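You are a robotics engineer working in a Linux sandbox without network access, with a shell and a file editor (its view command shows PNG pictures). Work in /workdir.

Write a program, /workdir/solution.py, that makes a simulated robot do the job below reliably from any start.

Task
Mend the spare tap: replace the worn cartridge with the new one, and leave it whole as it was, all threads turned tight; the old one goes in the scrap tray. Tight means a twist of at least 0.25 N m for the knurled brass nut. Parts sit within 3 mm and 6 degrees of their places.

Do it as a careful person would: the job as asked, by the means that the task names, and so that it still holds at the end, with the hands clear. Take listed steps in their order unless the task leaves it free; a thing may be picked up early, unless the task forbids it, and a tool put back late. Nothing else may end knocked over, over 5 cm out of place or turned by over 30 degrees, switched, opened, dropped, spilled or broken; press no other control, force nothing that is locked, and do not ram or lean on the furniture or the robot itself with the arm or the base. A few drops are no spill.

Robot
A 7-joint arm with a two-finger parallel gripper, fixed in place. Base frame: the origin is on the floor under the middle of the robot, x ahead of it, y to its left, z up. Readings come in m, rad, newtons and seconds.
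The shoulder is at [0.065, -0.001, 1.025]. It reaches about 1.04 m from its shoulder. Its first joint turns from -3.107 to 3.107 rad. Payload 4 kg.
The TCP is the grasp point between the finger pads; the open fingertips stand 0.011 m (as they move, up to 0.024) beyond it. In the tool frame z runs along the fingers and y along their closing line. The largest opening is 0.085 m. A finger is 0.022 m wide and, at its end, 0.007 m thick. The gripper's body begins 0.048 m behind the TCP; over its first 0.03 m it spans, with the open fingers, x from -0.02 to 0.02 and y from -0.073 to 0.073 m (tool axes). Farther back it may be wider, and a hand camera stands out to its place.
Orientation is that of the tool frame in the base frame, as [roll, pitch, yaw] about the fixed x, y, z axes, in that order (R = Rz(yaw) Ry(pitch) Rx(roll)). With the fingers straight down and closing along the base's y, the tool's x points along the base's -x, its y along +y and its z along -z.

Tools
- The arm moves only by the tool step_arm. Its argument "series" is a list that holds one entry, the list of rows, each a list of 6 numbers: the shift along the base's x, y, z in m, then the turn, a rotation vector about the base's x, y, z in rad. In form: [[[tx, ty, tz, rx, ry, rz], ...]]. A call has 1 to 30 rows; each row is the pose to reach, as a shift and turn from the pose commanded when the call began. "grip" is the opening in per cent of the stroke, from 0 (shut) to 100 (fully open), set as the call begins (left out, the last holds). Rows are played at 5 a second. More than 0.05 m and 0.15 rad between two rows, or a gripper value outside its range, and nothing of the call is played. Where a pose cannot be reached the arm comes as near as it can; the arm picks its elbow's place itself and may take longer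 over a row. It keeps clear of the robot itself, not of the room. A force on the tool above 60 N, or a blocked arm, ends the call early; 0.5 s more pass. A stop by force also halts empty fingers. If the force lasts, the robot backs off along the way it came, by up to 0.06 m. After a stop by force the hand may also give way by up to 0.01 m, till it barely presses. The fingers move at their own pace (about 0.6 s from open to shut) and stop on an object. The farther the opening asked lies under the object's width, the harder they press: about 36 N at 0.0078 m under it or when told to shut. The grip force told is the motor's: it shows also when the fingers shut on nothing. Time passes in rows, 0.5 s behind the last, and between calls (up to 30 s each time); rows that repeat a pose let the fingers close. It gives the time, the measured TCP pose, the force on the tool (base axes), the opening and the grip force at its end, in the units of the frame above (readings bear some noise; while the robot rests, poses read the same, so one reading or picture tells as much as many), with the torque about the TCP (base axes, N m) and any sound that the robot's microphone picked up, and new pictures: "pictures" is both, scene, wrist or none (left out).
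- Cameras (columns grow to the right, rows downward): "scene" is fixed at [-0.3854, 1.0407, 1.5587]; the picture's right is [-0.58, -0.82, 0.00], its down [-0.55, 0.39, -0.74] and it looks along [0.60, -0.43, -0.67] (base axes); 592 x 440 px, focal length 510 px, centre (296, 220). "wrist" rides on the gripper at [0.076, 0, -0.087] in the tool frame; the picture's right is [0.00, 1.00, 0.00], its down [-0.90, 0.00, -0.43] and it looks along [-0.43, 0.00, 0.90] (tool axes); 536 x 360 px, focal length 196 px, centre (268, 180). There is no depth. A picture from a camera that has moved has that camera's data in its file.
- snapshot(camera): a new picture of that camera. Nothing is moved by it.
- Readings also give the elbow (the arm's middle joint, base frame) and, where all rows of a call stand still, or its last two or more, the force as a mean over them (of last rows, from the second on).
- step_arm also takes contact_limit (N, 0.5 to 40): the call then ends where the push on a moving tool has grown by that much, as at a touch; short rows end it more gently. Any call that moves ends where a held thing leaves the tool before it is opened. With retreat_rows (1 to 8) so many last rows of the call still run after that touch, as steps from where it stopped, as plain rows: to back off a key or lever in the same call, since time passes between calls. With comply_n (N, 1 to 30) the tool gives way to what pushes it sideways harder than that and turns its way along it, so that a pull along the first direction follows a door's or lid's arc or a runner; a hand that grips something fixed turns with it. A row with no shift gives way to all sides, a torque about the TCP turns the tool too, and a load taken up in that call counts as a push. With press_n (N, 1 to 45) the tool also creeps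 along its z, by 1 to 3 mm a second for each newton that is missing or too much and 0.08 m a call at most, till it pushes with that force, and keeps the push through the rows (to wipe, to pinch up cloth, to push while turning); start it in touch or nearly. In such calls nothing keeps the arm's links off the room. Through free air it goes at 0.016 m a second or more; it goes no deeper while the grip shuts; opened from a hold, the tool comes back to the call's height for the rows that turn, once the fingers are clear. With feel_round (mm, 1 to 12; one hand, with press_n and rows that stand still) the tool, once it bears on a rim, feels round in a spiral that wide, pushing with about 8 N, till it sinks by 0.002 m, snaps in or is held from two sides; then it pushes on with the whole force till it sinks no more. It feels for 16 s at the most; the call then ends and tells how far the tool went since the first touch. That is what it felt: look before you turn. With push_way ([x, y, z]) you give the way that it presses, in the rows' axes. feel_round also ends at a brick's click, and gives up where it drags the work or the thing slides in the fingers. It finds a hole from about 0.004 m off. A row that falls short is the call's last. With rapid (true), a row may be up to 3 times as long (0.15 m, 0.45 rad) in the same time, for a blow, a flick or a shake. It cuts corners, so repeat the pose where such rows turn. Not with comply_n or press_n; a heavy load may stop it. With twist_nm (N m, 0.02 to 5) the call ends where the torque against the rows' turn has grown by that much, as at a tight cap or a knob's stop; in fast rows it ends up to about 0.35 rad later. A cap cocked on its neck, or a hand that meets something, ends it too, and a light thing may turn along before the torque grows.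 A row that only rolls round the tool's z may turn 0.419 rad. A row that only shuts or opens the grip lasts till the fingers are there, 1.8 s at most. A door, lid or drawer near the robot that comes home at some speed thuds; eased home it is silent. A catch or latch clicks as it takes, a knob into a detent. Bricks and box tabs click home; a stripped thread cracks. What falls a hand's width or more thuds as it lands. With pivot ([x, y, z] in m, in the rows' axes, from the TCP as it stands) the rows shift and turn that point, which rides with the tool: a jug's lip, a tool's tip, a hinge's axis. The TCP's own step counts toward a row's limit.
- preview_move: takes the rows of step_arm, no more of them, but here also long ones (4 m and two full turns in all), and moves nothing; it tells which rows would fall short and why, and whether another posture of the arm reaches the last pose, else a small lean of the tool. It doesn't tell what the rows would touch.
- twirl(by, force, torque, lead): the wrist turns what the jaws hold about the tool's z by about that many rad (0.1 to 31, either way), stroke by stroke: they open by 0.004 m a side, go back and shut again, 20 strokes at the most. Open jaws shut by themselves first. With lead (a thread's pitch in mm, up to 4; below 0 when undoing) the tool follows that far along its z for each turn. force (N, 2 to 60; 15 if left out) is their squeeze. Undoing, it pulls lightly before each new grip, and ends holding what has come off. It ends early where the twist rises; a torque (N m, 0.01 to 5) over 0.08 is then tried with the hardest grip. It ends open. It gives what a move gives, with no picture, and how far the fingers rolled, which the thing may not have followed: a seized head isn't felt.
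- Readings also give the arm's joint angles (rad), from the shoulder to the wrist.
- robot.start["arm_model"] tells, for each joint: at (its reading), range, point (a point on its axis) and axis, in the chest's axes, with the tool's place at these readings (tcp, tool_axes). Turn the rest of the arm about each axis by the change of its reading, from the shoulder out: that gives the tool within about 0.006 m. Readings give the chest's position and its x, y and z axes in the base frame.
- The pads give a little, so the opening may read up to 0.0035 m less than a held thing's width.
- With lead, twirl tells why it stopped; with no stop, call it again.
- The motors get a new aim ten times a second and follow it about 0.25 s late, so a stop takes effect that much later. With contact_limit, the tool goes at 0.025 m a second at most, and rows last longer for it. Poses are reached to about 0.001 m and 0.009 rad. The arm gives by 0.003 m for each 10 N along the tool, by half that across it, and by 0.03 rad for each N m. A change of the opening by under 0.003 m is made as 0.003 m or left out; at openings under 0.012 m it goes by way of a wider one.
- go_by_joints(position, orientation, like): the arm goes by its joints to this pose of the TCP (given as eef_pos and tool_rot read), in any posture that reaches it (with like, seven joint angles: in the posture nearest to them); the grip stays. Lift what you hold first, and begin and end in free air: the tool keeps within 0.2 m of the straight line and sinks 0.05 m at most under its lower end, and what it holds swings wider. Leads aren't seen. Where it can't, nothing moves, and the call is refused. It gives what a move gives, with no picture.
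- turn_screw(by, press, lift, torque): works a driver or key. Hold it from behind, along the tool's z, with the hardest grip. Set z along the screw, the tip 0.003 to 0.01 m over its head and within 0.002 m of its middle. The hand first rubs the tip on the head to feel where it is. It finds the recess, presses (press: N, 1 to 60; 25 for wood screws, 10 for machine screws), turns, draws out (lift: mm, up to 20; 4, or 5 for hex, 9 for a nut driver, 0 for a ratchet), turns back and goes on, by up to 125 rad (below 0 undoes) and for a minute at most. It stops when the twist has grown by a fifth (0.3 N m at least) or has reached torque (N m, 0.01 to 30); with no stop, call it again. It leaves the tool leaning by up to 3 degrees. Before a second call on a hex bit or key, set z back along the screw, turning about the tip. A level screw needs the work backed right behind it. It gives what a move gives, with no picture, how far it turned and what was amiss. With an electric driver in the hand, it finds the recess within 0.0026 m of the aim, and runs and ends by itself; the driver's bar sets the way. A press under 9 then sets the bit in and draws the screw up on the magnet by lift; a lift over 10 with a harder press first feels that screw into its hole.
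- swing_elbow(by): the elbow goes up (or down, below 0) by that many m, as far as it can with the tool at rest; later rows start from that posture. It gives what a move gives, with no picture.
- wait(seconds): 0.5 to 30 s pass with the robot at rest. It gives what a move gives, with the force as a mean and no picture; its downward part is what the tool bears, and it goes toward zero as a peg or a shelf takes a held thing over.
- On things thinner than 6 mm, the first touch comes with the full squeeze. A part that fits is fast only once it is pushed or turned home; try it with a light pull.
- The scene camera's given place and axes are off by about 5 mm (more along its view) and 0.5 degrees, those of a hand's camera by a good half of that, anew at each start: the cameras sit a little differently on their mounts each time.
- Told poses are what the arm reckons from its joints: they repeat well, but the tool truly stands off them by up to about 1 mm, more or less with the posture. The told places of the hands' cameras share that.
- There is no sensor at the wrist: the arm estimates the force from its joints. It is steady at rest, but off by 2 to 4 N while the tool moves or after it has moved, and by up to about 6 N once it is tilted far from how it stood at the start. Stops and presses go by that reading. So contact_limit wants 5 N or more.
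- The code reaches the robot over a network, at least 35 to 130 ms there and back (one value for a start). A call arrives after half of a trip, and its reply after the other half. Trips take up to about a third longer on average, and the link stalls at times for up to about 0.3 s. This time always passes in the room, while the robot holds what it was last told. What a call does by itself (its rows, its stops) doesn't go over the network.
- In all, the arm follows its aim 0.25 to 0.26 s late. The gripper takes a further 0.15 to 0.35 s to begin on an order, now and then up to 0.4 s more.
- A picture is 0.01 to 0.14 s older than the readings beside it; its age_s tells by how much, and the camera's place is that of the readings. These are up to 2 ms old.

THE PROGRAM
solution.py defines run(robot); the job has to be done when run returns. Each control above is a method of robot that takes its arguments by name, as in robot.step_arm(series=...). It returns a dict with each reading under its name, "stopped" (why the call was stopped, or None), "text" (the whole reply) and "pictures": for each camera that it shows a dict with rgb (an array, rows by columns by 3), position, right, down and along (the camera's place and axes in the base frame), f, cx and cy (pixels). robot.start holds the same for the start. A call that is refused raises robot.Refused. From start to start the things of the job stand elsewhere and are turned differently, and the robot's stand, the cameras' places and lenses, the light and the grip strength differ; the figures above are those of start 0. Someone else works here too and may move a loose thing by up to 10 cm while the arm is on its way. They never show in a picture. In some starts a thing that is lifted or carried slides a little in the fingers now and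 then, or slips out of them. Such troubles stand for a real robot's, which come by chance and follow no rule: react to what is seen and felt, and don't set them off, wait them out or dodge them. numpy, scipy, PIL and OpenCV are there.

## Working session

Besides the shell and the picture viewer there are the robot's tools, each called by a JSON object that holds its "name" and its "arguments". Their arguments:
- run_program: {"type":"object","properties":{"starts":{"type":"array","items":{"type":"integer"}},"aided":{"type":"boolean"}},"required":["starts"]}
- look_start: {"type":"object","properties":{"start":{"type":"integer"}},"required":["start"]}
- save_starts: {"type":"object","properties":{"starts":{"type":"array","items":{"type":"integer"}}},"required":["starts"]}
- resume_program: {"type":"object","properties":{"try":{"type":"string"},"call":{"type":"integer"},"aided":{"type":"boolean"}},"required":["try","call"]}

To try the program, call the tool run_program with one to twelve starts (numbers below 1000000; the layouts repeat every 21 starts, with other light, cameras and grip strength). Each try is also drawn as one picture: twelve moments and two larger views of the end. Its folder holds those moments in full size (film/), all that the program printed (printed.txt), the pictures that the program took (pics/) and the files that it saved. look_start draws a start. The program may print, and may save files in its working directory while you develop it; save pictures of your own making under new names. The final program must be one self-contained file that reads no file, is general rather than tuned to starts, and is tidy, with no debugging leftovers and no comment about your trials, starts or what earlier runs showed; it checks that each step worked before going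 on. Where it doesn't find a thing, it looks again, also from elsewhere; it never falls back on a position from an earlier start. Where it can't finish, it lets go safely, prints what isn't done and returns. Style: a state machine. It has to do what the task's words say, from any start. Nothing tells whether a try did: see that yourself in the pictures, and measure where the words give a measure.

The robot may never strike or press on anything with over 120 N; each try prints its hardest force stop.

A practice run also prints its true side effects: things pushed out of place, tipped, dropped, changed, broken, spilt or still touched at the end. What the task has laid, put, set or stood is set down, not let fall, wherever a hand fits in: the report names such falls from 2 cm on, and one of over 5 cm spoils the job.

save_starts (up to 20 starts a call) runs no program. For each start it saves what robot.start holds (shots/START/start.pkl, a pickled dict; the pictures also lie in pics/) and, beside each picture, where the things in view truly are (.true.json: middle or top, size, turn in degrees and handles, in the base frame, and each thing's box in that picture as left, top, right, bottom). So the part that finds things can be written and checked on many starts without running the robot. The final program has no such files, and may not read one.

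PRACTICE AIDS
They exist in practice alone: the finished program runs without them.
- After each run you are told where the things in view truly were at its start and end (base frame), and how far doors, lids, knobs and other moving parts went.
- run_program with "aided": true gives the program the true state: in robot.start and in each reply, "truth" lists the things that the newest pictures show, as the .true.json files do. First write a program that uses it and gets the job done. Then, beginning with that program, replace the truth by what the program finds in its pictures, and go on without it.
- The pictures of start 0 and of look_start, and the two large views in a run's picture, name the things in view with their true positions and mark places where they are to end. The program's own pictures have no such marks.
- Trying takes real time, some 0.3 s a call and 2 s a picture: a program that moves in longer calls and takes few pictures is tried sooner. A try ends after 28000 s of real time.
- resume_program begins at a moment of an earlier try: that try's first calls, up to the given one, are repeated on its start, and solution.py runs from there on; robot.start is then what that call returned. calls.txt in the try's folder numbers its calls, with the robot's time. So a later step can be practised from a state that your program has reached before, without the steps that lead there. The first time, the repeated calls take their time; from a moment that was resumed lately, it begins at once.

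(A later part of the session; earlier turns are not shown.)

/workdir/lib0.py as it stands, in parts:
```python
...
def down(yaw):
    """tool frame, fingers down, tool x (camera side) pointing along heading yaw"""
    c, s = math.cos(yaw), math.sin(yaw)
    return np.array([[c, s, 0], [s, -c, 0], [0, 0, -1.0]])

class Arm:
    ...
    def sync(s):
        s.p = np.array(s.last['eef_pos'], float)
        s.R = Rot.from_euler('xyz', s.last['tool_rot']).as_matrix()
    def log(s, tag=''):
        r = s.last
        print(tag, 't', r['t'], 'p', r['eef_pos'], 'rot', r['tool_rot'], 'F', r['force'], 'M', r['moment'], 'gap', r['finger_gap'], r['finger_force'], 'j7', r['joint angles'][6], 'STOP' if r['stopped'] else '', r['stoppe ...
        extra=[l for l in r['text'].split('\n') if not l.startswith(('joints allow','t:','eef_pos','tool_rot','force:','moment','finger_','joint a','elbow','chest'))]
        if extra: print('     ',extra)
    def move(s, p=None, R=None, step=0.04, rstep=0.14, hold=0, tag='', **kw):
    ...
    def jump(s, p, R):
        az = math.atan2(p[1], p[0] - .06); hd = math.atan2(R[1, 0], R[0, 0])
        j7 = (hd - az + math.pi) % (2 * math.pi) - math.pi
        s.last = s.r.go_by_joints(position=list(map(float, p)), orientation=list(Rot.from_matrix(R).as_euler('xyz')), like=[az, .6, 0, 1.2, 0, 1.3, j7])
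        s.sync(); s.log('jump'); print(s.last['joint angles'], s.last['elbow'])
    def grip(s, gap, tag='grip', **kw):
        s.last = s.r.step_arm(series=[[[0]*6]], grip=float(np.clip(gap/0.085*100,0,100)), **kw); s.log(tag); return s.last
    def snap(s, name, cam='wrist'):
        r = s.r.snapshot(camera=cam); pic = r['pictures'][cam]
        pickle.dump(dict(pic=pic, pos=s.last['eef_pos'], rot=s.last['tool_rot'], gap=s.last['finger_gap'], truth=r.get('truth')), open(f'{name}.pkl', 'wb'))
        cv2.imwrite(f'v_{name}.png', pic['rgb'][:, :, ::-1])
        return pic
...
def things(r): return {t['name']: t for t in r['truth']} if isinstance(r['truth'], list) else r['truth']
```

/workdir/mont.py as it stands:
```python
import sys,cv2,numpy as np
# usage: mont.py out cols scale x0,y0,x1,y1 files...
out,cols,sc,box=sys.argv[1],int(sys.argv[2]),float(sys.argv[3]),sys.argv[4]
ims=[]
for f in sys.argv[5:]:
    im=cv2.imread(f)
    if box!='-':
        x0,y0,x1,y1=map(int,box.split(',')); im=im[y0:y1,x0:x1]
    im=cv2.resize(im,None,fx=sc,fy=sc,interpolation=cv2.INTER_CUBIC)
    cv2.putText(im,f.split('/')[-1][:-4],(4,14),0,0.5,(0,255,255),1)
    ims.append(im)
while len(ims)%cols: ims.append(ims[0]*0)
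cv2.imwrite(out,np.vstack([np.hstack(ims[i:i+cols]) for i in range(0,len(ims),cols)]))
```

View /workdir/tmp/b.png

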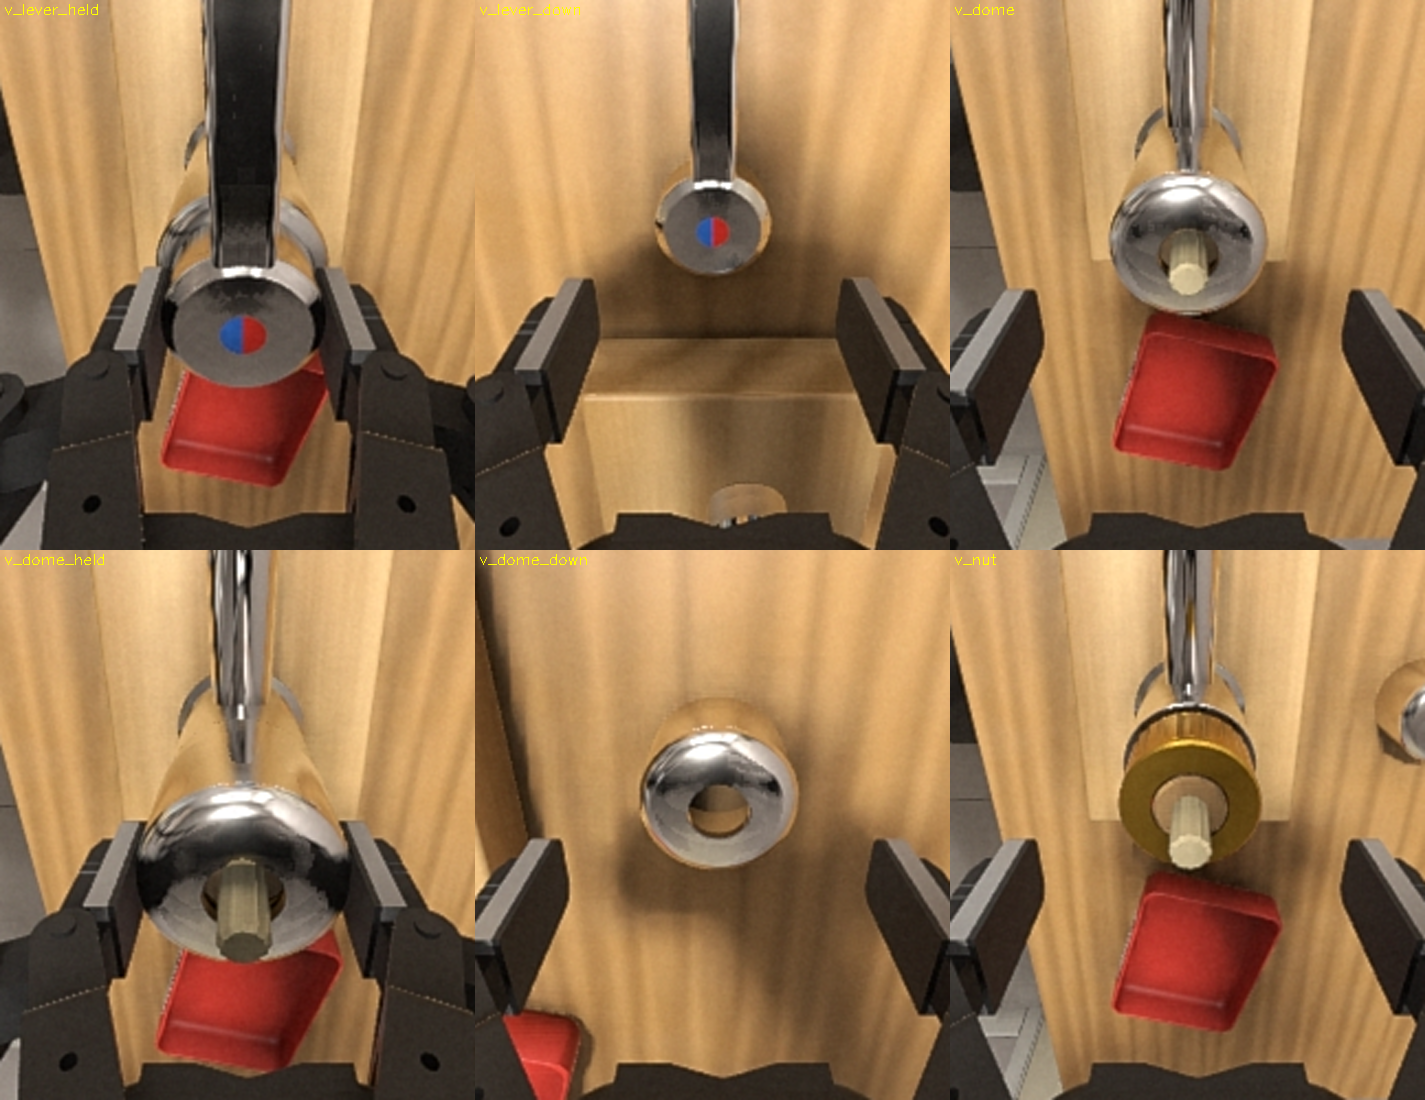

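```bash
cd /workdir; cat >> lib0.py <<'E'
def tr(a,*names):
    r=a.r.snapshot(camera='wrist')
    for t in r['truth']:
        if any(n in t['name'] for n in names): print('   T',t['name'],t['centre'],t['size'],t['yaw'],t['tilt'],t['foot_top_z'])
    return things(r)
Z=np.array([0,0,1.])
E
cat > solution.py <<'E'
exec(open('/workdir/lib0.py').read())
def run(robot):
    a=Arm(robot)
    c=np.array([0.288,0.401,0]); R=down(math.radians(134))
    a.move(c+Z*0.887,R,hold=1,grip=75); a.snap('n0')
    for i in range(8):
        a.last=robot.twirl(by=-3.14,force=30,lead=-1.5); a.log('twirl'); tr(a,'nut','spare','worn','ring')
        if a.last['finger_force']>3: break
    a.sync(); a.snap('n1')
E
```

```text
(no output)
```

{"name": "resume_program", "arguments": {"try": "runs/005_start5", "call": 47, "aided": true}}

```text
start 5: the program ran to its end; ended at 254 s after 19 calls; force stops 0; side effects: none; picture: runs/006_start5/film.png
truly, at the start (base frame, m): spare tap middle [0.251, 0.44, 0.806], turned -46.0 degrees; new cartridge middle [-0.004, 0.725, 0.781], turned -22.0 degrees; chrome dome middle [0.288, 0.401, 0.879], turned -46.0 degrees; tap lever middle [0.266, 0.425, 0.918], turned -46.0 degrees; scrap top [0.443, 0.244, 0.744], turned -62.0 degrees; scrap tray middle [0.443, 0.244, 0.755], turned -62.0 degrees
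truly, at the end (base frame, m): spare tap middle [0.251, 0.44, 0.806], turned -46.0 degrees; new cartridge middle [-0.004, 0.725, 0.781], turned -22.0 degrees; red washer middle [0.288, 0.402, 0.884], turned -46.0 degrees; knurled brass nut middle [0.288, 0.401, 0.882], turned -43.0 degrees; chrome dome middle [0.401, 0.501, 0.761], turned -46.0 degrees; tap lever middle [0.097, 0.585, 0.756], turned -46.0 degrees; worn cartridge middle [0.288, 0.402, 0.88], turned -46.0 degrees; scrap top [0.443, 0.244, 0.744], turned -62.0 degrees; scrap tray middle [0.443, 0.244, 0.755], turned -62.0 degrees
8, 0.401, 0.878] [0.049, 0.049, 0.03] 134.0 0 [0.863, 0.893]
   T worn cartridge [0.288, 0.401, 0.88] [0.035, 0.035, 0.072] -46.0 0 [0.844, 0.916]
twirl t 153.4 p [0.2871, 0.4016, 0.8924] rot [3.119, -0.004, 2.344] F [0.9, -2.5, -0.3] M [0.26, 0.21, -0.17] gap 0.0732 0.0 j7 0.923  
      ['mean force: [0.88, -2.5, -0.23]', 'fingers rolled: -3.142', 'strokes: 3']
   T spare tap [0.251, 0.44, 0.806] [0.256, 0.13, 0.132] -46.0 0 [0.74, 0.872]
   T knurled brass nut [0.288, 0.401, 0.878] [0.049, 0.049, 0.03] -46.0 0 [0.864, 0.893]
   T worn cartridge [0.288, 0.401, 0.88] [0.035, 0.035, 0.072] -46.0 0 [0.844, 0.916]
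twirl t 178.2 p [0.2869, 0.4019, 0.8941] rot [3.117, -0.002, 2.342] F [1.6, -3.6, 0.5] M [0.54, 0.28, -0.17] gap 0.0732 0.1 j7 0.922  
      ['mean force: [1.61, -3.57, 0.5]', 'fingers rolled: -3.142', 'strokes: 3']
   T spare tap [0.251, 0.44, 0.806] [0.256, 0.13, 0.132] -46.0 0 [0.74, 0.872]
   T knurled brass nut [0.288, 0.401, 0.879] [0.049, 0.049, 0.03] 134.0 0 [0.864, 0.894]
   T worn cartridge [0.288, 0.401, 0.88] [0.035, 0.035, 0.072] -46.0 0 [0.844, 0.916]
twirl t 203.6 p [0.2866, 0.4022, 0.8955] rot [3.112, -0.001, 2.342] F [1.6, -2.2, 0.2] M [0.31, 0.24, -0.22] gap 0.0732 0.0 j7 0.923  
      ['mean force: [1.61, -2.11, 0.2]', 'fingers rolled: -3.142', 'strokes: 3']
   T spare tap [0.251, 0.44, 0.806] [0.256, 0.13, 0.132] -46.0 0 [0.74, 0.872]
   T knurled brass nut [0.288, 0.401, 0.88] [0.049, 0.049, 0.03] -45.0 0 [0.865, 0.895]
   T worn cartridge [0.288, 0.401, 0.88] [0.035, 0.035, 0.072] -46.0 0 [0.844, 0.916]
twirl t 228.2 p [0.2866, 0.4021, 0.8967] rot [3.108, -0.002, 2.346] F [0.8, -2.4, 0.9] M [0.29, 0.24, -0.11] gap 0.0732 0.0 j7 0.927  
      ['mean force: [0.75, -2.37, 0.9]', 'fingers rolled: -3.142', 'strokes: 3']
   T spare tap [0.251, 0.44, 0.806] [0.256, 0.13, 0.132] -46.0 0 [0.74, 0.872]
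   T knurled brass nut [0.288, 0.401, 0.881] [0.049, 0.049, 0.03] 136.0 0 [0.866, 0.896]
   T worn cartridge [0.288, 0.401, 0.88] [0.035, 0.035, 0.072] -46.0 0 [0.844, 0.916]
twirl t 254.0 p [0.2861, 0.4018, 0.8988] rot [3.099, -0.002, 2.349] F [1.4, -0.5, 1.5] M [-0.01, 0.29, -0.22] gap 0.0732 0.1 j7 0.925  
      ['mean force: [1.46, -0.43, 1.33]', 'fingers rolled: -3.142', 'strokes: 3']
   T spare tap [0.251, 0.44, 0.806] [0.256, 0.13, 0.132] -46.0 0 [0.74, 0.872]
   T knurled brass nut [0.288, 0.401, 0.882] [0.049, 0.049, 0.03] -43.0 0 [0.867, 0.896]
   T worn cartridge [0.288, 0.402, 0.88] [0.035, 0.035, 0.072] -46.0 0 [0.844, 0.916]
```

```bash
cd /workdir; R=runs/006_start5; head -16 $R/printed.txt | cut -c1-200; cat $R/calls.txt | tail -3
cat > solution.py <<'E'
exec(open('/workdir/lib0.py').read())
def run(robot):
    a=Arm(robot)
    c=np.array([0.288,0.401,0]); R=down(math.radians(134))
    a.move(c+Z*0.893,R,hold=1); a.snap('n0')
    for i in range(3):
        a.last=robot.twirl(by=-12.5,force=30,lead=-1.5); a.log('twirl'); tr(a,'nut','washer')
        if a.last['finger_force']>3: break
    a.sync(); a.snap('n1')
    a.move(c+Z*0.97,R,hold=1,contact_limit=10); tr(a,'nut','washer','worn'); a.snap('n2')
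    P=np.array([0.33,0.57,0])
    a.move(P+Z*0.97); a.move(P+Z*0.78); a.move(P+Z*0.755,contact_limit=6); a.grip(0.07); a.move(P+Z*0.82,hold=1); a.snap('n3'); tr(a,'nut')
    a.move(P+Z*0.97)
    a.move(c+Z*0.97); a.move(c+Z*0.91,hold=1,grip=100); a.snap('n4'); a.snap('n4s','scene'); tr(a,'washer','worn')
    a.move(c+Z*0.91,down(math.radians(44)),hold=1); a.snap('n5')
E
```

```text
 t 54.4 p [0.2874, 0.4016, 0.8871] rot [3.136, 0.002, 2.337] F [2.0, -2.8, 0.7] M [0.47, 0.34, -0.14] gap 0.0639 0.0 j7 1.192  
twirl t 78.8 p [0.2869, 0.4021, 0.8887] rot [3.14, -0.002, 2.335] F [2.6, -3.0, 0.1] M [0.41, 0.49, -0.14] gap 0.0728 0.0 j7 1.002  
      ['mean force: [2.59, -2.99, 0.13]', 'fingers rolled: -3.142', 'strokes: 3']
   T spare tap [0.251, 0.44, 0.806] [0.256, 0.13, 0.132] -46.0 0 [0.74, 0.872]
   T knurled brass nut [0.288, 0.401, 0.876] [0.049, 0.049, 0.03] 134.0 0 [0.861, 0.891]
   T worn cartridge [0.288, 0.401, 0.88] [0.035, 0.035, 0.072] -46.0 0 [0.844, 0.916]
twirl t 103.6 p [0.2868, 0.4023, 0.8899] rot [-3.142, 0.0, 2.343] F [2.7, -2.6, 0.4] M [0.36, 0.52, -0.24] gap 0.0728 0.0 j7 0.969  
      ['mean force: [2.66, -2.7, 0.42]', 'fingers rolled: -3.142', 'strokes: 3']
   T spare tap [0.251, 0.44, 0.806] [0.256, 0.13, 0.132] -46.0 0 [0.74, 0.872]
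   T knurled brass nut [0.288, 0.401, 0.877] [0.049, 0.049, 0.03] -46.0 0 [0.862, 0.892]
   T worn cartridge [0.288, 0.401, 0.88] [0.035, 0.035, 0.072] -46.0 0 [0.844, 0.916]
twirl t 128.2 p [0.2869, 0.4017, 0.8911] rot [3.126, 0.0, 2.34] F [1.1, -0.7, -0.2] M [0.07, 0.17, -0.19] gap 0.0728 0.1 j7 0.939  
      ['mean force: [1.35, -0.69, 0.02]', 'fingers rolled: -3.142', 'strokes: 3']
   T spare tap [0.251, 0.44, 0.806] [0.256, 0.13, 0.132] -46.0 0 [0.74, 0.872]
   T knurled brass nut [0.288, 0.401, 0.878] [0.049, 0.049, 0.03] 134.0 0 [0.863, 0.893]
   T worn cartridge [0.288, 0.401, 0.88] [0.035, 0.035, 0.072] -46.0 0 [0.844, 0.916]
64 254.0 s twirl
65 254.1 s snapshot
66 254.2 s snapshot
```

{"name": "resume_program", "arguments": {"try": "runs/006_start5", "call": 66, "aided": true}}

```text
start 5: the program ran to its end; ended at 286 s after 23 calls; force stops 0; side effects: none; picture: runs/007_start5/film.png
truly, at the start (base frame, m): spare tap middle [0.251, 0.44, 0.806], turned -46.0 degrees; new cartridge middle [-0.004, 0.725, 0.781], turned -22.0 degrees; chrome dome middle [0.288, 0.401, 0.879], turned -46.0 degrees; tap lever middle [0.266, 0.425, 0.918], turned -46.0 degrees; scrap top [0.443, 0.244, 0.744], turned -62.0 degrees; scrap tray middle [0.443, 0.244, 0.755], turned -62.0 degrees
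truly, at the end (base frame, m): spare tap middle [0.251, 0.44, 0.806], turned -46.0 degrees; new cartridge middle [-0.004, 0.725, 0.781], turned -22.0 degrees; red washer middle [0.288, 0.402, 0.884], turned -46.0 degrees; knurled brass nut middle [0.329, 0.57, 0.755], turned -43.0 degrees; chrome dome middle [0.401, 0.501, 0.761], turned -46.0 degrees; tap lever middle [0.097, 0.585, 0.756], turned -46.0 degrees; worn cartridge middle [0.288, 0.401, 0.88], turned -46.0 degrees; scrap top [0.443, 0.244, 0.744], turned -62.0 degrees; scrap tray middle [0.443, 0.244, 0.755], turned -62.0 degrees
2.998 STOP it has come off its thread and is still held
      ['fingers rolled: -2.443', 'strokes: 2', 'stopped: it has come off its thread and is still held']
   T red washer [0.288, 0.402, 0.884] [0.036, 0.036, 0.004] -46.0 0 [0.882, 0.886]
   T knurled brass nut [0.288, 0.401, 0.888] [0.049, 0.049, 0.03] 97.0 1 [0.872, 0.903]
 t 270.2 p [0.2879, 0.4, 0.9688] rot [3.138, -0.002, 2.342] F [0.9, -1.7, 0.9] M [0.28, 0.2, -0.17] gap 0.0487 32.6 j7 0.995  
   T red washer [0.288, 0.402, 0.884] [0.036, 0.036, 0.004] -46.0 0 [0.882, 0.886]
   T knurled brass nut [0.287, 0.401, 0.957] [0.049, 0.049, 0.03] -43.0 0 [0.942, 0.972]
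   T worn cartridge [0.288, 0.401, 0.88] [0.035, 0.035, 0.072] -46.0 0 [0.844, 0.916]
 t 272.1 p [0.3294, 0.5698, 0.9689] rot [3.136, -0.002, 2.342] F [0.4, -3.5, 0.6] M [0.56, 0.07, -0.21] gap 0.0487 32.7 j7 1.014  
 t 273.7 p [0.3298, 0.5701, 0.7795] rot [3.135, -0.001, 2.341] F [2.0, -2.7, 1.8] M [0.4, 0.46, -0.18] gap 0.0487 32.8 j7 0.93  
 t 275.3 p [0.3295, 0.5695, 0.7665] rot [3.138, -0.002, 2.341] F [3.6, -3.4, 2.5] M [0.32, 0.6, -0.21] gap 0.0487 32.4 j7 0.929 STOP stopped in row 1: the force on the tool changed by as much as was asked; the commanded pose now lies on the row's line, as far along as the tool got
      ["stopped in row 1: the force on the tool changed by as much as was asked; the commanded pose now lies on the row's line, as far along as the tool got"]
grip t 276.4 p [0.3295, 0.5695, 0.7664] rot [3.138, -0.002, 2.341] F [3.7, -3.0, 2.1] M [0.33, 0.58, -0.23] gap 0.0701 0.1 j7 0.929  
      ['mean force: [3.68, -3.07, 2.15]']
 t 277.6 p [0.3303, 0.5701, 0.8199] rot [3.138, -0.002, 2.341] F [1.5, -1.5, 0.7] M [0.13, 0.39, -0.17] gap 0.0701 0.1 j7 0.951  
   T knurled brass nut [0.329, 0.57, 0.755] [0.049, 0.049, 0.03] -43.0 0 [0.74, 0.77]
 t 279.3 p [0.3299, 0.5697, 0.9701] rot [3.138, -0.002, 2.341] F [0.9, -1.4, 1.1] M [-0.01, 0.23, -0.06] gap 0.0701 0.0 j7 1.023  
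 t 281.0 p [0.2878, 0.4011, 0.9694] rot [3.136, -0.001, 2.342] F [1.7, -1.2, 1.3] M [0.09, 0.31, -0.17] gap 0.0701 0.1 j7 1.011  
 t 282.2 p [0.2881, 0.4013, 0.9104] rot [3.138, -0.001, 2.342] F [0.6, -3.1, 0.8] M [0.3, 0.26, -0.21] gap 0.0849 0.0 j7 0.965  
   T red washer [0.288, 0.402, 0.884] [0.036, 0.036, 0.004] -46.0 0 [0.882, 0.886]
   T worn cartridge [0.288, 0.401, 0.88] [0.035, 0.035, 0.072] -46.0 0 [0.844, 0.916]
 t 285.7 p [0.2878, 0.4013, 0.9101] rot [-3.139, 0.004, 0.768] F [1.6, -3.3, -1.2] M [0.33, 0.29, -0.14] gap 0.0849 0.1 j7 -0.382
```

```bash
cd /workdir; R=runs/007_start5; head -5 $R/printed.txt | cut -c1-200; tail -2 $R/calls.txt; python3 mont.py tmp/b.png 3 2.4 170,90,366,320 $R/v_n{0,1,2,3,4,5}.png
```

```text
 t 255.2 p [0.288, 0.4006, 0.8935] rot [3.138, 0.002, 2.342] F [1.2, -2.8, 1.7] M [0.38, 0.32, -0.06] gap 0.0732 0.0 j7 0.939  
twirl t 265.0 p [0.2872, 0.4033, 0.8995] rot [-3.136, 0.002, -1.499] F [1.7, 0.2, 0.6] M [0.0, 0.4, -0.19] gap 0.0487 32.5 j7 2.998 STOP it has come off its thread and is still held
      ['fingers rolled: -2.443', 'strokes: 2', 'stopped: it has come off its thread and is still held']
   T red washer [0.288, 0.402, 0.884] [0.036, 0.036, 0.004] -46.0 0 [0.882, 0.886]
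   T knurled brass nut [0.288, 0.401, 0.888] [0.049, 0.049, 0.03] 97.0 1 [0.872, 0.903]
88 285.7 s step_arm
89 285.8 s snapshot
```

View /workdir/tmp/b.png

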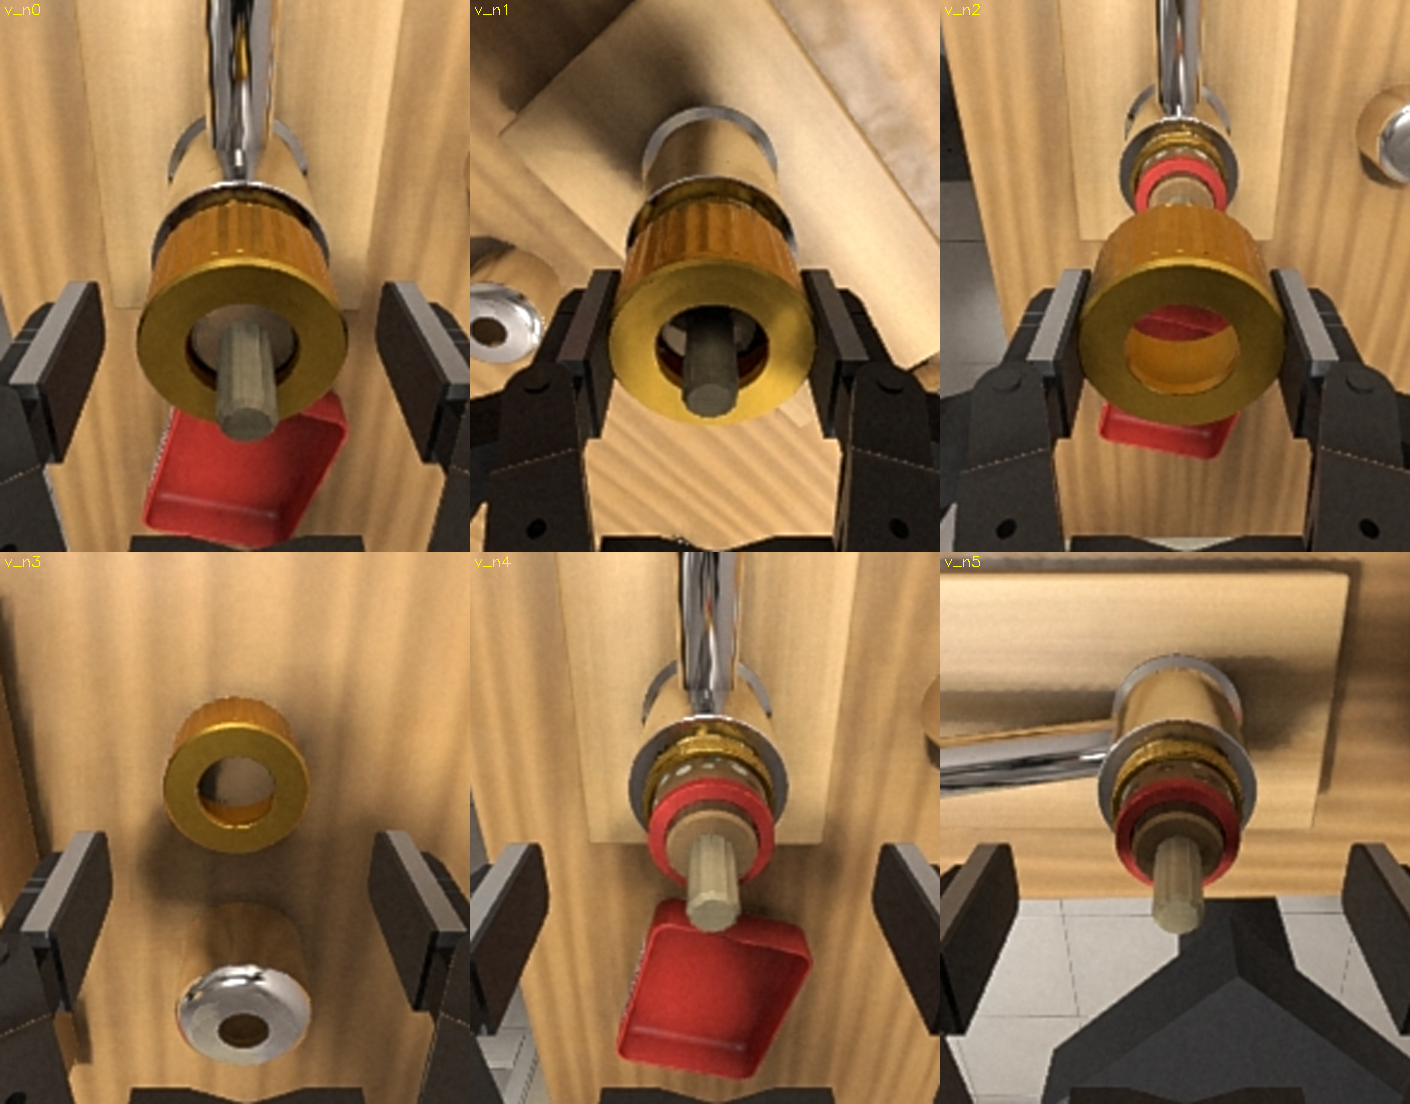

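```bash
cd /workdir; cat > solution.py <<'E'
exec(open('/workdir/lib0.py').read())
def run(robot):
    a=Arm(robot)
    c=np.array([0.288,0.4013,0]); R=down(math.radians(134))
    a.move(c+Z*0.96,R); P=np.array([0.43,0.40,0]); a.move(P+Z*0.96)
    for g in (0.0,0.036,0.046):
        a.move(P+Z*0.775,grip=g/.085*100,hold=2); a.move(P+Z*0.755,contact_limit=6,tag='touch',step=0.002)
    a.move(P+Z*0.96); a.move(c+Z*0.96)
    a.move(c+Z*0.9055,hold=2); a.snap('w0'); a.grip(0.033); a.snap('w1'); tr(a,'washer','worn')
    a.move(c+Z*0.915,hold=1); tr(a,'washer','worn'); a.move(c+Z*0.96,hold=1); a.snap('w2'); tr(a,'washer','worn')
    a.move(P+Z*0.96); a.move(P+Z*0.775,hold=1); a.move(P+Z*0.755,contact_limit=6,tag='touch',step=0.002); a.grip(0.048); a.move(P+Z*0.81,hold=1); a.snap('w3'); tr(a,'washer')
    a.move(P+Z*0.96); a.move(c+Z*0.96); a.move(c+Z*0.897,hold=1); a.grip(0); a.snap('c0')
    for z in (0.899,0.902,0.907,0.915,0.93): a.move(c+Z*z,hold=2,tag='pull',contact_limit=20)
    a.move(c+Z*0.97,hold=1); a.snap('c1'); tr(a,'worn','spare')
    S=np.array([0.443,0.244,0]); a.move(S+Z*0.97); a.move(S+Z*0.81); a.move(S+Z*0.78,contact_limit=6); a.grip(0.05); a.move(S+Z*0.86,hold=1); a.snap('c2'); tr(a,'worn')
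    a.move(S+Z*0.97,grip=100); a.move(c+Z*0.97); a.move(c+Z*0.89,hold=1); a.snap('b0')
    a.move(c+Z*0.89-R[:,0]*0.04,hold=1); a.snap('b1')
    a.move(c+Z*0.95)
E
```

```text
(no output)
```

{"name": "resume_program", "arguments": {"try": "runs/007_start5", "call": 88, "aided": true}}

```text
start 5: the program ran to its end; ended at 350 s after 54 calls; force stops 0; side effects: none; picture: runs/008_start5/film.png
truly, at the start (base frame, m): spare tap middle [0.251, 0.44, 0.806], turned -46.0 degrees; new cartridge middle [-0.004, 0.725, 0.781], turned -22.0 degrees; chrome dome middle [0.288, 0.401, 0.879], turned -46.0 degrees; tap lever middle [0.266, 0.425, 0.918], turned -46.0 degrees; scrap top [0.443, 0.244, 0.744], turned -62.0 degrees; scrap tray middle [0.443, 0.244, 0.755], turned -62.0 degrees
truly, at the end (base frame, m): spare tap middle [0.251, 0.44, 0.806], turned -46.0 degrees; new cartridge middle [-0.004, 0.725, 0.781], turned -22.0 degrees; red washer middle [0.43, 0.4, 0.742], turned -46.0 degrees; knurled brass nut middle [0.329, 0.57, 0.755], turned -43.0 degrees; chrome dome middle [0.401, 0.501, 0.761], turned -46.0 degrees; tap lever middle [0.097, 0.585, 0.756], turned -46.0 degrees; worn cartridge middle [0.442, 0.243, 0.78], turned -46.0 degrees; scrap top [0.443, 0.244, 0.744], turned -62.0 degrees; scrap tray middle [0.443, 0.244, 0.755], turned -62.0 degrees
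002, 2.337] F [1.1, -0.7, -0.1] M [0.15, 0.11, -0.2] gap 0.0347 32.6 j7 0.962  
      ['mean force: [1.24, -0.22, -1.12]']
pull t 332.0 p [0.2875, 0.4015, 0.915] rot [3.14, 0.002, 2.337] F [1.1, -3.9, -1.3] M [0.71, 0.2, -0.09] gap 0.0347 32.9 j7 0.967  
      ['mean force: [1.14, -3.72, -1.26]']
pull t 333.5 p [0.2878, 0.4015, 0.9298] rot [3.14, 0.002, 2.337] F [1.0, -0.2, -2.6] M [0.08, 0.21, -0.24] gap 0.0347 32.3 j7 0.979  
      ['mean force: [1.17, -0.25, -2.52]']
 t 334.6 p [0.2883, 0.4017, 0.9698] rot [3.14, 0.002, 2.337] F [1.2, -2.3, -1.0] M [0.26, 0.29, -0.16] gap 0.0347 32.6 j7 1.009  
   T spare tap [0.251, 0.44, 0.806] [0.256, 0.13, 0.132] -46.0 0 [0.74, 0.872]
   T worn cartridge [0.288, 0.401, 0.953] [0.035, 0.035, 0.072] -46.0 0 [0.917, 0.989]
 t 337.4 p [0.4421, 0.2444, 0.9695] rot [3.14, 0.004, 2.337] F [0.1, -0.7, 0.7] M [-0.02, 0.22, -0.22] gap 0.0347 32.7 j7 1.51  
 t 339.5 p [0.4421, 0.2435, 0.8105] rot [3.138, 0.001, 2.337] F [0.0, -1.3, 1.7] M [0.17, 0.11, -0.16] gap 0.0347 32.9 j7 1.368  
 t 341.0 p [0.4421, 0.2437, 0.7965] rot [3.14, 0.001, 2.337] F [1.6, -2.5, 2.4] M [0.25, 0.38, -0.21] gap 0.0347 32.9 j7 1.354 STOP stopped in row 1: the force on the tool changed by as much as was asked; the commanded pose now lies on the row's line, as far along as the tool got
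      ["stopped in row 1: the force on the tool changed by as much as was asked; the commanded pose now lies on the row's line, as far along as the tool got"]
grip t 342.2 p [0.4422, 0.2437, 0.7965] rot [3.14, 0.001, 2.337] F [1.9, -2.4, 1.9] M [0.24, 0.37, -0.21] gap 0.0508 0.1 j7 1.354  
      ['mean force: [1.84, -2.46, 2.02]']
 t 343.4 p [0.4432, 0.2443, 0.8603] rot [3.138, 0.001, 2.337] F [1.4, -2.7, 1.1] M [0.34, 0.31, -0.18] gap 0.0508 0.0 j7 1.415  
   T worn cartridge [0.442, 0.243, 0.78] [0.035, 0.035, 0.072] -46.0 0 [0.744, 0.816]
 t 344.9 p [0.4432, 0.2445, 0.9707] rot [3.138, 0.001, 2.337] F [1.6, -2.6, -1.2] M [0.25, 0.34, -0.21] gap 0.0853 0.2 j7 1.506  
 t 346.7 p [0.2874, 0.4018, 0.9701] rot [3.14, 0.005, 2.337] F [2.1, -2.2, -0.6] M [0.28, 0.34, -0.08] gap 0.0853 0.2 j7 0.998  
 t 347.9 p [0.2882, 0.4012, 0.8902] rot [3.14, 0.002, 2.339] F [0.2, -2.0, 2.1] M [0.26, 0.12, -0.17] gap 0.0853 0.1 j7 0.937  
 t 349.1 p [0.3161, 0.3723, 0.8902] rot [3.14, 0.002, 2.337] F [0.7, -1.2, -0.5] M [0.09, 0.2, -0.17] gap 0.0853 0.0 j7 1.021  
 t 350.2 p [0.2884, 0.401, 0.95] rot [3.138, 0.003, 2.337] F [0.5, -4.1, -0.1] M [0.6, 0.02, -0.15] gap 0.0853 0.1 j7 0.986
```

```bash
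cd /workdir; R=runs/008_start5; grep -v "mean force\|stopped in row 1: the force.*\"" $R/printed.txt | sed 's/rot \[[^]]*\]//; s/M \[[^]]*\]//' | head -36 | cut -c1-130; grep heard $R/printed.txt; tail -1 $R/calls.txt; python3 mont.py tmp/b.png 4 2.0 170,90,366,320 $R/v_{w1,w2,w3,c0,c1,c2,b0,b1}.png
```

```text
 t 288.6 p [0.2885, 0.4013, 0.9598]  F [1.4, -3.3, -0.9]  gap 0.0849 0.0 j7 1.012  
 t 290.8 p [0.4302, 0.4008, 0.9608]  F [0.2, -2.7, -0.2]  gap 0.0849 0.1 j7 1.257  
 t 293.5 p [0.4307, 0.4006, 0.7754]  F [0.7, -2.8, -0.7]  gap 0.0 26.3 j7 1.15  
touch t 295.8 p [0.4308, 0.4003, 0.7639]  F [2.1, -3.8, 2.0]  gap 0.0 26.1 j7 1.145 STOP stopped in row 8: the force on the tool c
      ["stopped in row 8: the force on the tool changed by as much as was asked; the commanded pose now lies on the row's line, as
 t 297.0 p [0.4295, 0.3994, 0.7747]  F [1.8, -2.0, 1.5]  gap 0.036 0.1 j7 1.148  
touch t 299.5 p [0.43, 0.3998, 0.7628]  F [-0.4, -2.6, 2.1]  gap 0.036 0.1 j7 1.145 STOP stopped in row 10: the force on the tool 
      ["stopped in row 10: the force on the tool changed by as much as was asked; the commanded pose now lies on the row's line, a
 t 300.7 p [0.4295, 0.4005, 0.7748]  F [1.7, -1.9, -0.4]  gap 0.0459 0.0 j7 1.15  
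touch t 303.4 p [0.4295, 0.4004, 0.7615]  F [2.9, -1.1, 2.4]  gap 0.0459 0.1 j7 1.143 STOP stopped in row 10: the force on the too
      ["stopped in row 10: the force on the tool changed by as much as was asked; the commanded pose now lies on the row's line, a
 t 305.1 p [0.4303, 0.3993, 0.9605]  F [0.9, -1.3, 0.0]  gap 0.0459 0.1 j7 1.255  
 t 306.4 p [0.2882, 0.4008, 0.9603]  F [4.1, -2.0, -1.1]  gap 0.0459 0.1 j7 1.004  
 t 307.8 p [0.288, 0.401, 0.9056]  F [4.1, -2.0, 2.5]  gap 0.0459 0.0 j7 0.962  
grip t 309.1 p [0.288, 0.401, 0.9058]  F [4.0, -2.0, 2.6]  gap 0.0357 18.4 j7 0.962  
   T red washer [0.288, 0.401, 0.884] [0.036, 0.036, 0.004] -46.0 0 [0.882, 0.887]
   T worn cartridge [0.288, 0.402, 0.88] [0.035, 0.035, 0.072] -46.0 0 [0.844, 0.916]
 t 310.2 p [0.288, 0.4008, 0.9145]  F [1.6, -0.9, -0.3]  gap 0.0357 17.9 j7 0.97  
   T red washer [0.288, 0.401, 0.893] [0.036, 0.036, 0.004] -46.0 0 [0.891, 0.895]
   T worn cartridge [0.288, 0.401, 0.88] [0.035, 0.035, 0.072] -46.0 0 [0.844, 0.916]
 t 311.4 p [0.2884, 0.4007, 0.9602]  F [-0.1, -0.3, -0.1]  gap 0.0357 18.4 j7 1.005  
   T red washer [0.288, 0.401, 0.939] [0.036, 0.036, 0.004] -46.0 0 [0.936, 0.941]
   T worn cartridge [0.288, 0.401, 0.88] [0.035, 0.035, 0.072] -46.0 0 [0.844, 0.916]
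 t 313.0 p [0.4305, 0.3996, 0.9599]  F [-0.6, -1.5, 1.1]  gap 0.0357 18.7 j7 1.255  
 t 314.8 p [0.4304, 0.4003, 0.7747]  F [-0.2, -1.8, -0.8]  gap 0.0357 18.2 j7 1.15  
touch t 316.9 p [0.4308, 0.3997, 0.7636]  F [2.9, -1.4, 3.8]  gap 0.0357 17.9 j7 1.143 STOP stopped in row 8: the force on the too
      ["stopped in row 8: the force on the tool changed by as much as was asked; the commanded pose now lies on the row's line, as
grip t 318.3 p [0.4307, 0.3997, 0.7636]  F [2.8, -1.4, 3.5]  gap 0.0484 0.2 j7 1.143  
 t 319.5 p [0.4295, 0.3996, 0.8103]  F [0.4, -2.3, 1.3]  gap 0.0487 0.0 j7 1.168  
   T red washer [0.43, 0.4, 0.742] [0.036, 0.036, 0.004] -46.0 0 [0.74, 0.744]
 t 321.8 p [0.4294, 0.4, 0.9584]  F [0.7, 0.2, 1.0]  gap 0.0484 0.1 j7 1.251  
 t 323.9 p [0.288, 0.4013, 0.9598]  F [1.3, -1.4, 2.3]  gap 0.0487 0.1 j7 1.004  
 t 325.1 p [0.2876, 0.4016, 0.8964]  F [0.6, -1.3, 2.2]  gap 0.0487 0.1 j7 0.951  
grip t 326.8 p [0.2876, 0.4015, 0.8966]  F [0.6, -1.3, 1.6]  gap 0.0347 32.2 j7 0.951  
pull t 328.2 p [0.2878, 0.4012, 0.8984]  F [0.6, -2.5, -0.1]  gap 0.0347 32.3 j7 0.953  
pull t 329.4 p [0.2878, 0.4014, 0.9013]  F [1.0, -3.6, 0.3]  gap 0.0347 32.7 j7 0.956  
142 350.2 s step_arm
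```

View /workdir/tmp/b.png

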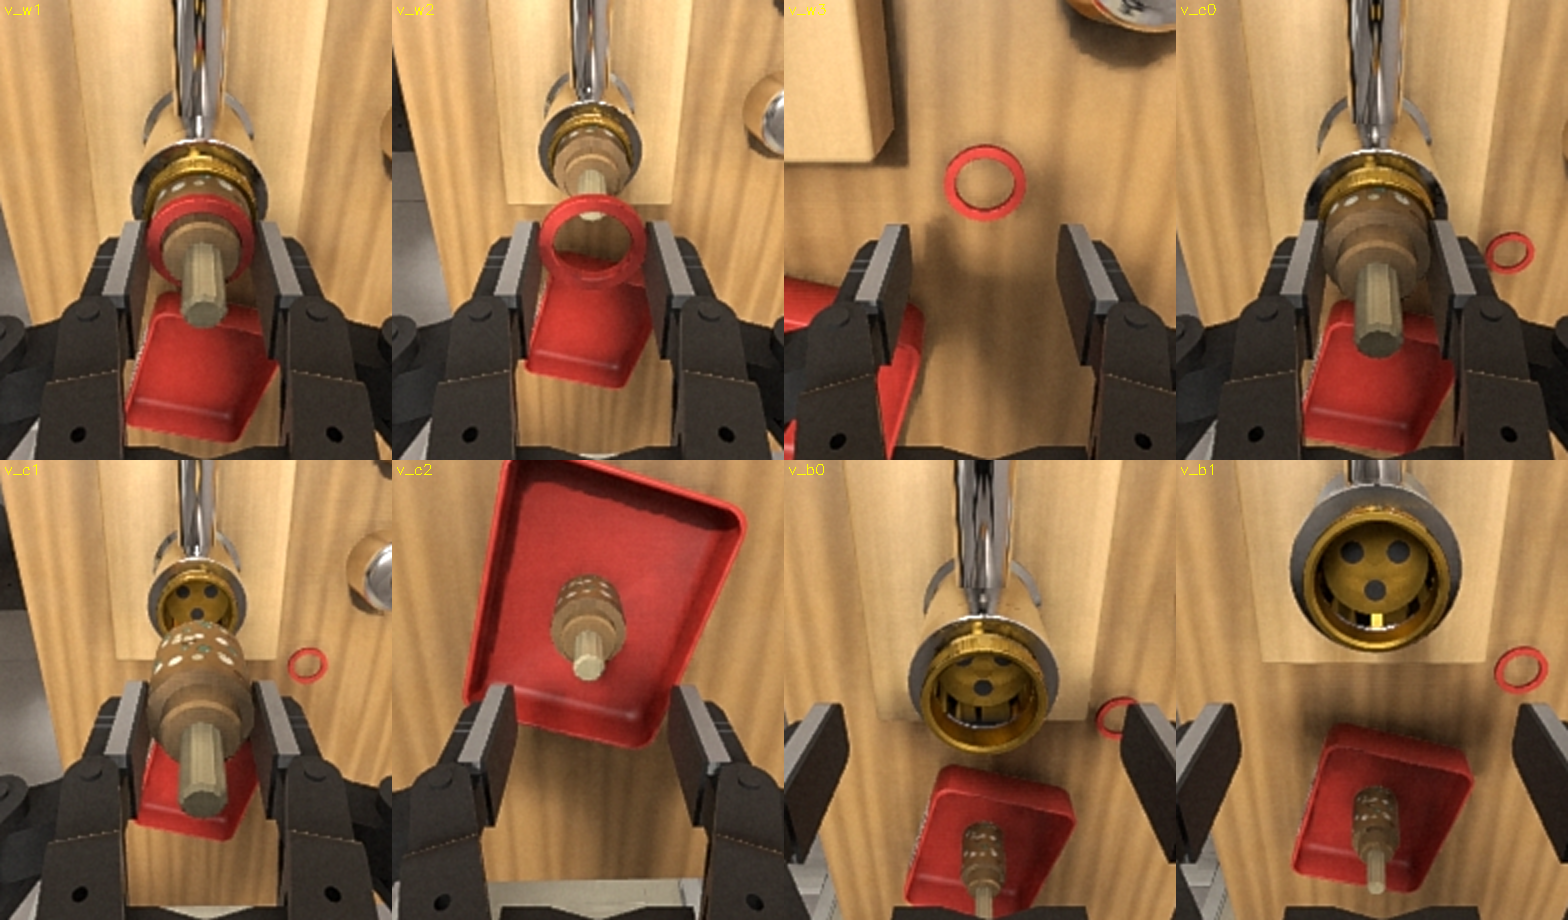

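```bash
cd /workdir; cat > solution.py <<'E'
exec(open('/workdir/lib0.py').read())
def run(robot):
    a=Arm(robot)
    c=np.array([0.288,0.4013,0]); R=down(math.radians(134))
    N=np.array([-0.004,0.725,0]); M=np.array([0.05,0.6,0])
    a.move(c+Z*0.99); a.move(M+Z*0.99); a.move(M+Z*0.85); a.move(N+Z*0.835,grip=65); a.move(N+Z*0.798,hold=1); a.grip(0); a.snap('k0')
    a.move(N+Z*0.82); a.move(M+Z*0.85); a.move(M+Z*1.0,hold=1); tr(a,'new')
    cam=np.array([-0.5033,0.5339,1.6696]); p=np.array([-0.2,0.45,1.35]); z=cam-p; z/=np.linalg.norm(z)
    x=np.array([0,1.,0]); x-=z*(x@z); x/=np.linalg.norm(x)
    try:
        a.last=robot.go_by_joints(position=list(p),orientation=list(Rot.from_matrix(np.c_[x,np.cross(z,x),z]).as_euler('xyz'))); a.sync(); a.snap('under','scene')
    except robot.Refused as e: print(e)
    a.jump(M+Z*1.05,R)
    a.move(c+Z*1.0); a.move(c+Z*0.935,hold=2); tr(a,'new'); a.snap('k1')
    a.move(c+Z*0.89,contact_limit=10,step=0.004); tr(a,'new')
    a.grip(0.046); a.move(c+Z*0.96,hold=1); tr(a,'new')
    P=np.array([0.43,0.40,0]); a.move(P+Z*0.96); a.move(P+Z*0.7642,hold=2); a.grip(0.033); a.move(P+Z*0.96); tr(a,'washer'); a.move(c+Z*0.96); a.move(c+Z*0.92,hold=2)
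    a.move(c+Z*0.90,contact_limit=6,step=0.002); a.grip(0.046); a.move(c+Z*0.96,hold=1,grip=75); tr(a,'washer','new'); a.snap('k2')
    P=np.array([0.3295,0.570,0]); a.move(P+Z*0.96); a.move(P+Z*0.7665,hold=2); a.grip(0); a.move(P+Z*0.96); tr(a,'nut'); a.move(c+Z*0.96); a.move(c+Z*0.92,hold=2)
    a.move(c+Z*0.885,contact_limit=6,step=0.002); tr(a,'nut','washer')
    a.last=robot.twirl(by=31,force=30,lead=1.5,torque=0.4); a.log('twirl'); tr(a,'nut','washer','spare','new')
E
```

```text
(no output)
```

{"name": "resume_program", "arguments": {"try": "runs/008_start5", "call": 142, "aided": true}}

```text
start 5: the program ran to its end; ended at 475 s after 45 calls; force stops 0; side effects: none; picture: runs/009_start5/film.png
truly, at the start (base frame, m): spare tap middle [0.251, 0.44, 0.806], turned -46.0 degrees; new cartridge middle [-0.004, 0.725, 0.781], turned -22.0 degrees; chrome dome middle [0.288, 0.401, 0.879], turned -46.0 degrees; tap lever middle [0.266, 0.425, 0.918], turned -46.0 degrees; scrap top [0.443, 0.244, 0.744], turned -62.0 degrees; scrap tray middle [0.443, 0.244, 0.755], turned -62.0 degrees
truly, at the end (base frame, m): spare tap middle [0.251, 0.44, 0.806], turned -46.0 degrees; new cartridge middle [0.288, 0.401, 0.88], turned -22.0 degrees; red washer middle [0.429, 0.399, 0.742], turned -46.0 degrees; knurled brass nut middle [0.288, 0.401, 0.877], turned 38.0 degrees; chrome dome middle [0.401, 0.501, 0.761], turned -46.0 degrees; tap lever middle [0.097, 0.585, 0.756], turned -46.0 degrees; worn cartridge middle [0.442, 0.243, 0.78], turned -46.0 degrees; scrap top [0.443, 0.244, 0.744], turned -62.0 degrees; scrap tray middle [0.443, 0.244, 0.755], turned -62.0 degrees

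      ['mean force: [2.18, -1.73, 2.07]']
 t 394.0 p [0.2876, 0.4009, 0.9603] rot [3.142, 0.0, 2.337] F [0.8, -1.9, 1.3] M [0.16, 0.25, -0.13] gap 0.0639 0.1 j7 1.372  
   T new cartridge [0.288, 0.401, 0.88] [0.035, 0.035, 0.072] -22.0 0 [0.844, 0.916]
   T red washer [0.429, 0.399, 0.742] [0.036, 0.036, 0.004] -46.0 0 [0.74, 0.744]
 t 395.7 p [0.3295, 0.5701, 0.9591] rot [-3.138, 0.002, 2.337] F [1.3, -3.1, 0.7] M [0.39, 0.35, -0.07] gap 0.0639 0.0 j7 1.279  
 t 397.9 p [0.3292, 0.5698, 0.766] rot [-3.14, -0.002, 2.337] F [0.2, -3.1, 2.1] M [0.38, 0.09, -0.01] gap 0.0639 0.1 j7 1.307  
      ['mean force: [0.36, -2.5, 1.45]']
grip t 399.7 p [0.3292, 0.5699, 0.7662] rot [-3.14, -0.002, 2.337] F [-0.2, -1.6, 0.2] M [0.13, 0.08, -0.02] gap 0.0487 32.7 j7 1.307  
      ['mean force: [-0.01, -2.0, 0.82]']
 t 401.3 p [0.3293, 0.5695, 0.9599] rot [-3.138, 0.0, 2.337] F [-0.3, -1.4, -1.2] M [0.14, 0.04, -0.16] gap 0.0487 32.7 j7 1.276  
   T knurled brass nut [0.329, 0.57, 0.948] [0.049, 0.049, 0.03] -43.0 0 [0.933, 0.963]
 t 402.9 p [0.2877, 0.4005, 0.9595] rot [3.142, -0.002, 2.337] F [0.2, -0.7, 1.6] M [0.0, 0.18, -0.17] gap 0.0487 32.6 j7 1.367  
 t 404.1 p [0.2878, 0.4007, 0.9201] rot [-3.14, 0.0, 2.337] F [-0.5, -2.3, 1.1] M [0.26, 0.04, -0.15] gap 0.0487 32.7 j7 1.389  
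      ['mean force: [0.02, -2.18, 0.48]']
 t 408.2 p [0.2878, 0.4009, 0.8928] rot [-3.14, 0.0, 2.337] F [1.8, -3.7, 2.7] M [0.45, 0.37, -0.13] gap 0.0487 32.9 j7 1.393 STOP stopped in row 16: the force on the tool changed by as much as was asked; the commanded pose now lies on the row's line, as far along as the tool got
      ["stopped in row 16: the force on the tool changed by as much as was asked; the commanded pose now lies on the row's line, as far along as the tool got"]
   T red washer [0.429, 0.399, 0.742] [0.036, 0.036, 0.004] -46.0 0 [0.74, 0.744]
   T knurled brass nut [0.288, 0.401, 0.882] [0.049, 0.049, 0.03] -43.0 0 [0.867, 0.896]
twirl t 475.2 p [0.2871, 0.4017, 0.8879] rot [3.138, -0.005, -2.547] F [1.0, -3.7, 0.2] M [0.41, 0.23, -0.09] gap 0.0728 0.0 j7 -3.054  
      ['mean force: [1.03, -3.63, 0.11]', 'fingers rolled: 17.453', 'strokes: 6']
   T spare tap [0.251, 0.44, 0.806] [0.256, 0.13, 0.132] -46.0 0 [0.74, 0.872]
   T new cartridge [0.288, 0.401, 0.88] [0.035, 0.035, 0.072] -22.0 0 [0.844, 0.916]
   T red washer [0.429, 0.399, 0.742] [0.036, 0.036, 0.004] -46.0 0 [0.74, 0.744]
   T knurled brass nut [0.288, 0.401, 0.877] [0.049, 0.049, 0.03] 38.0 0 [0.862, 0.892]
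```

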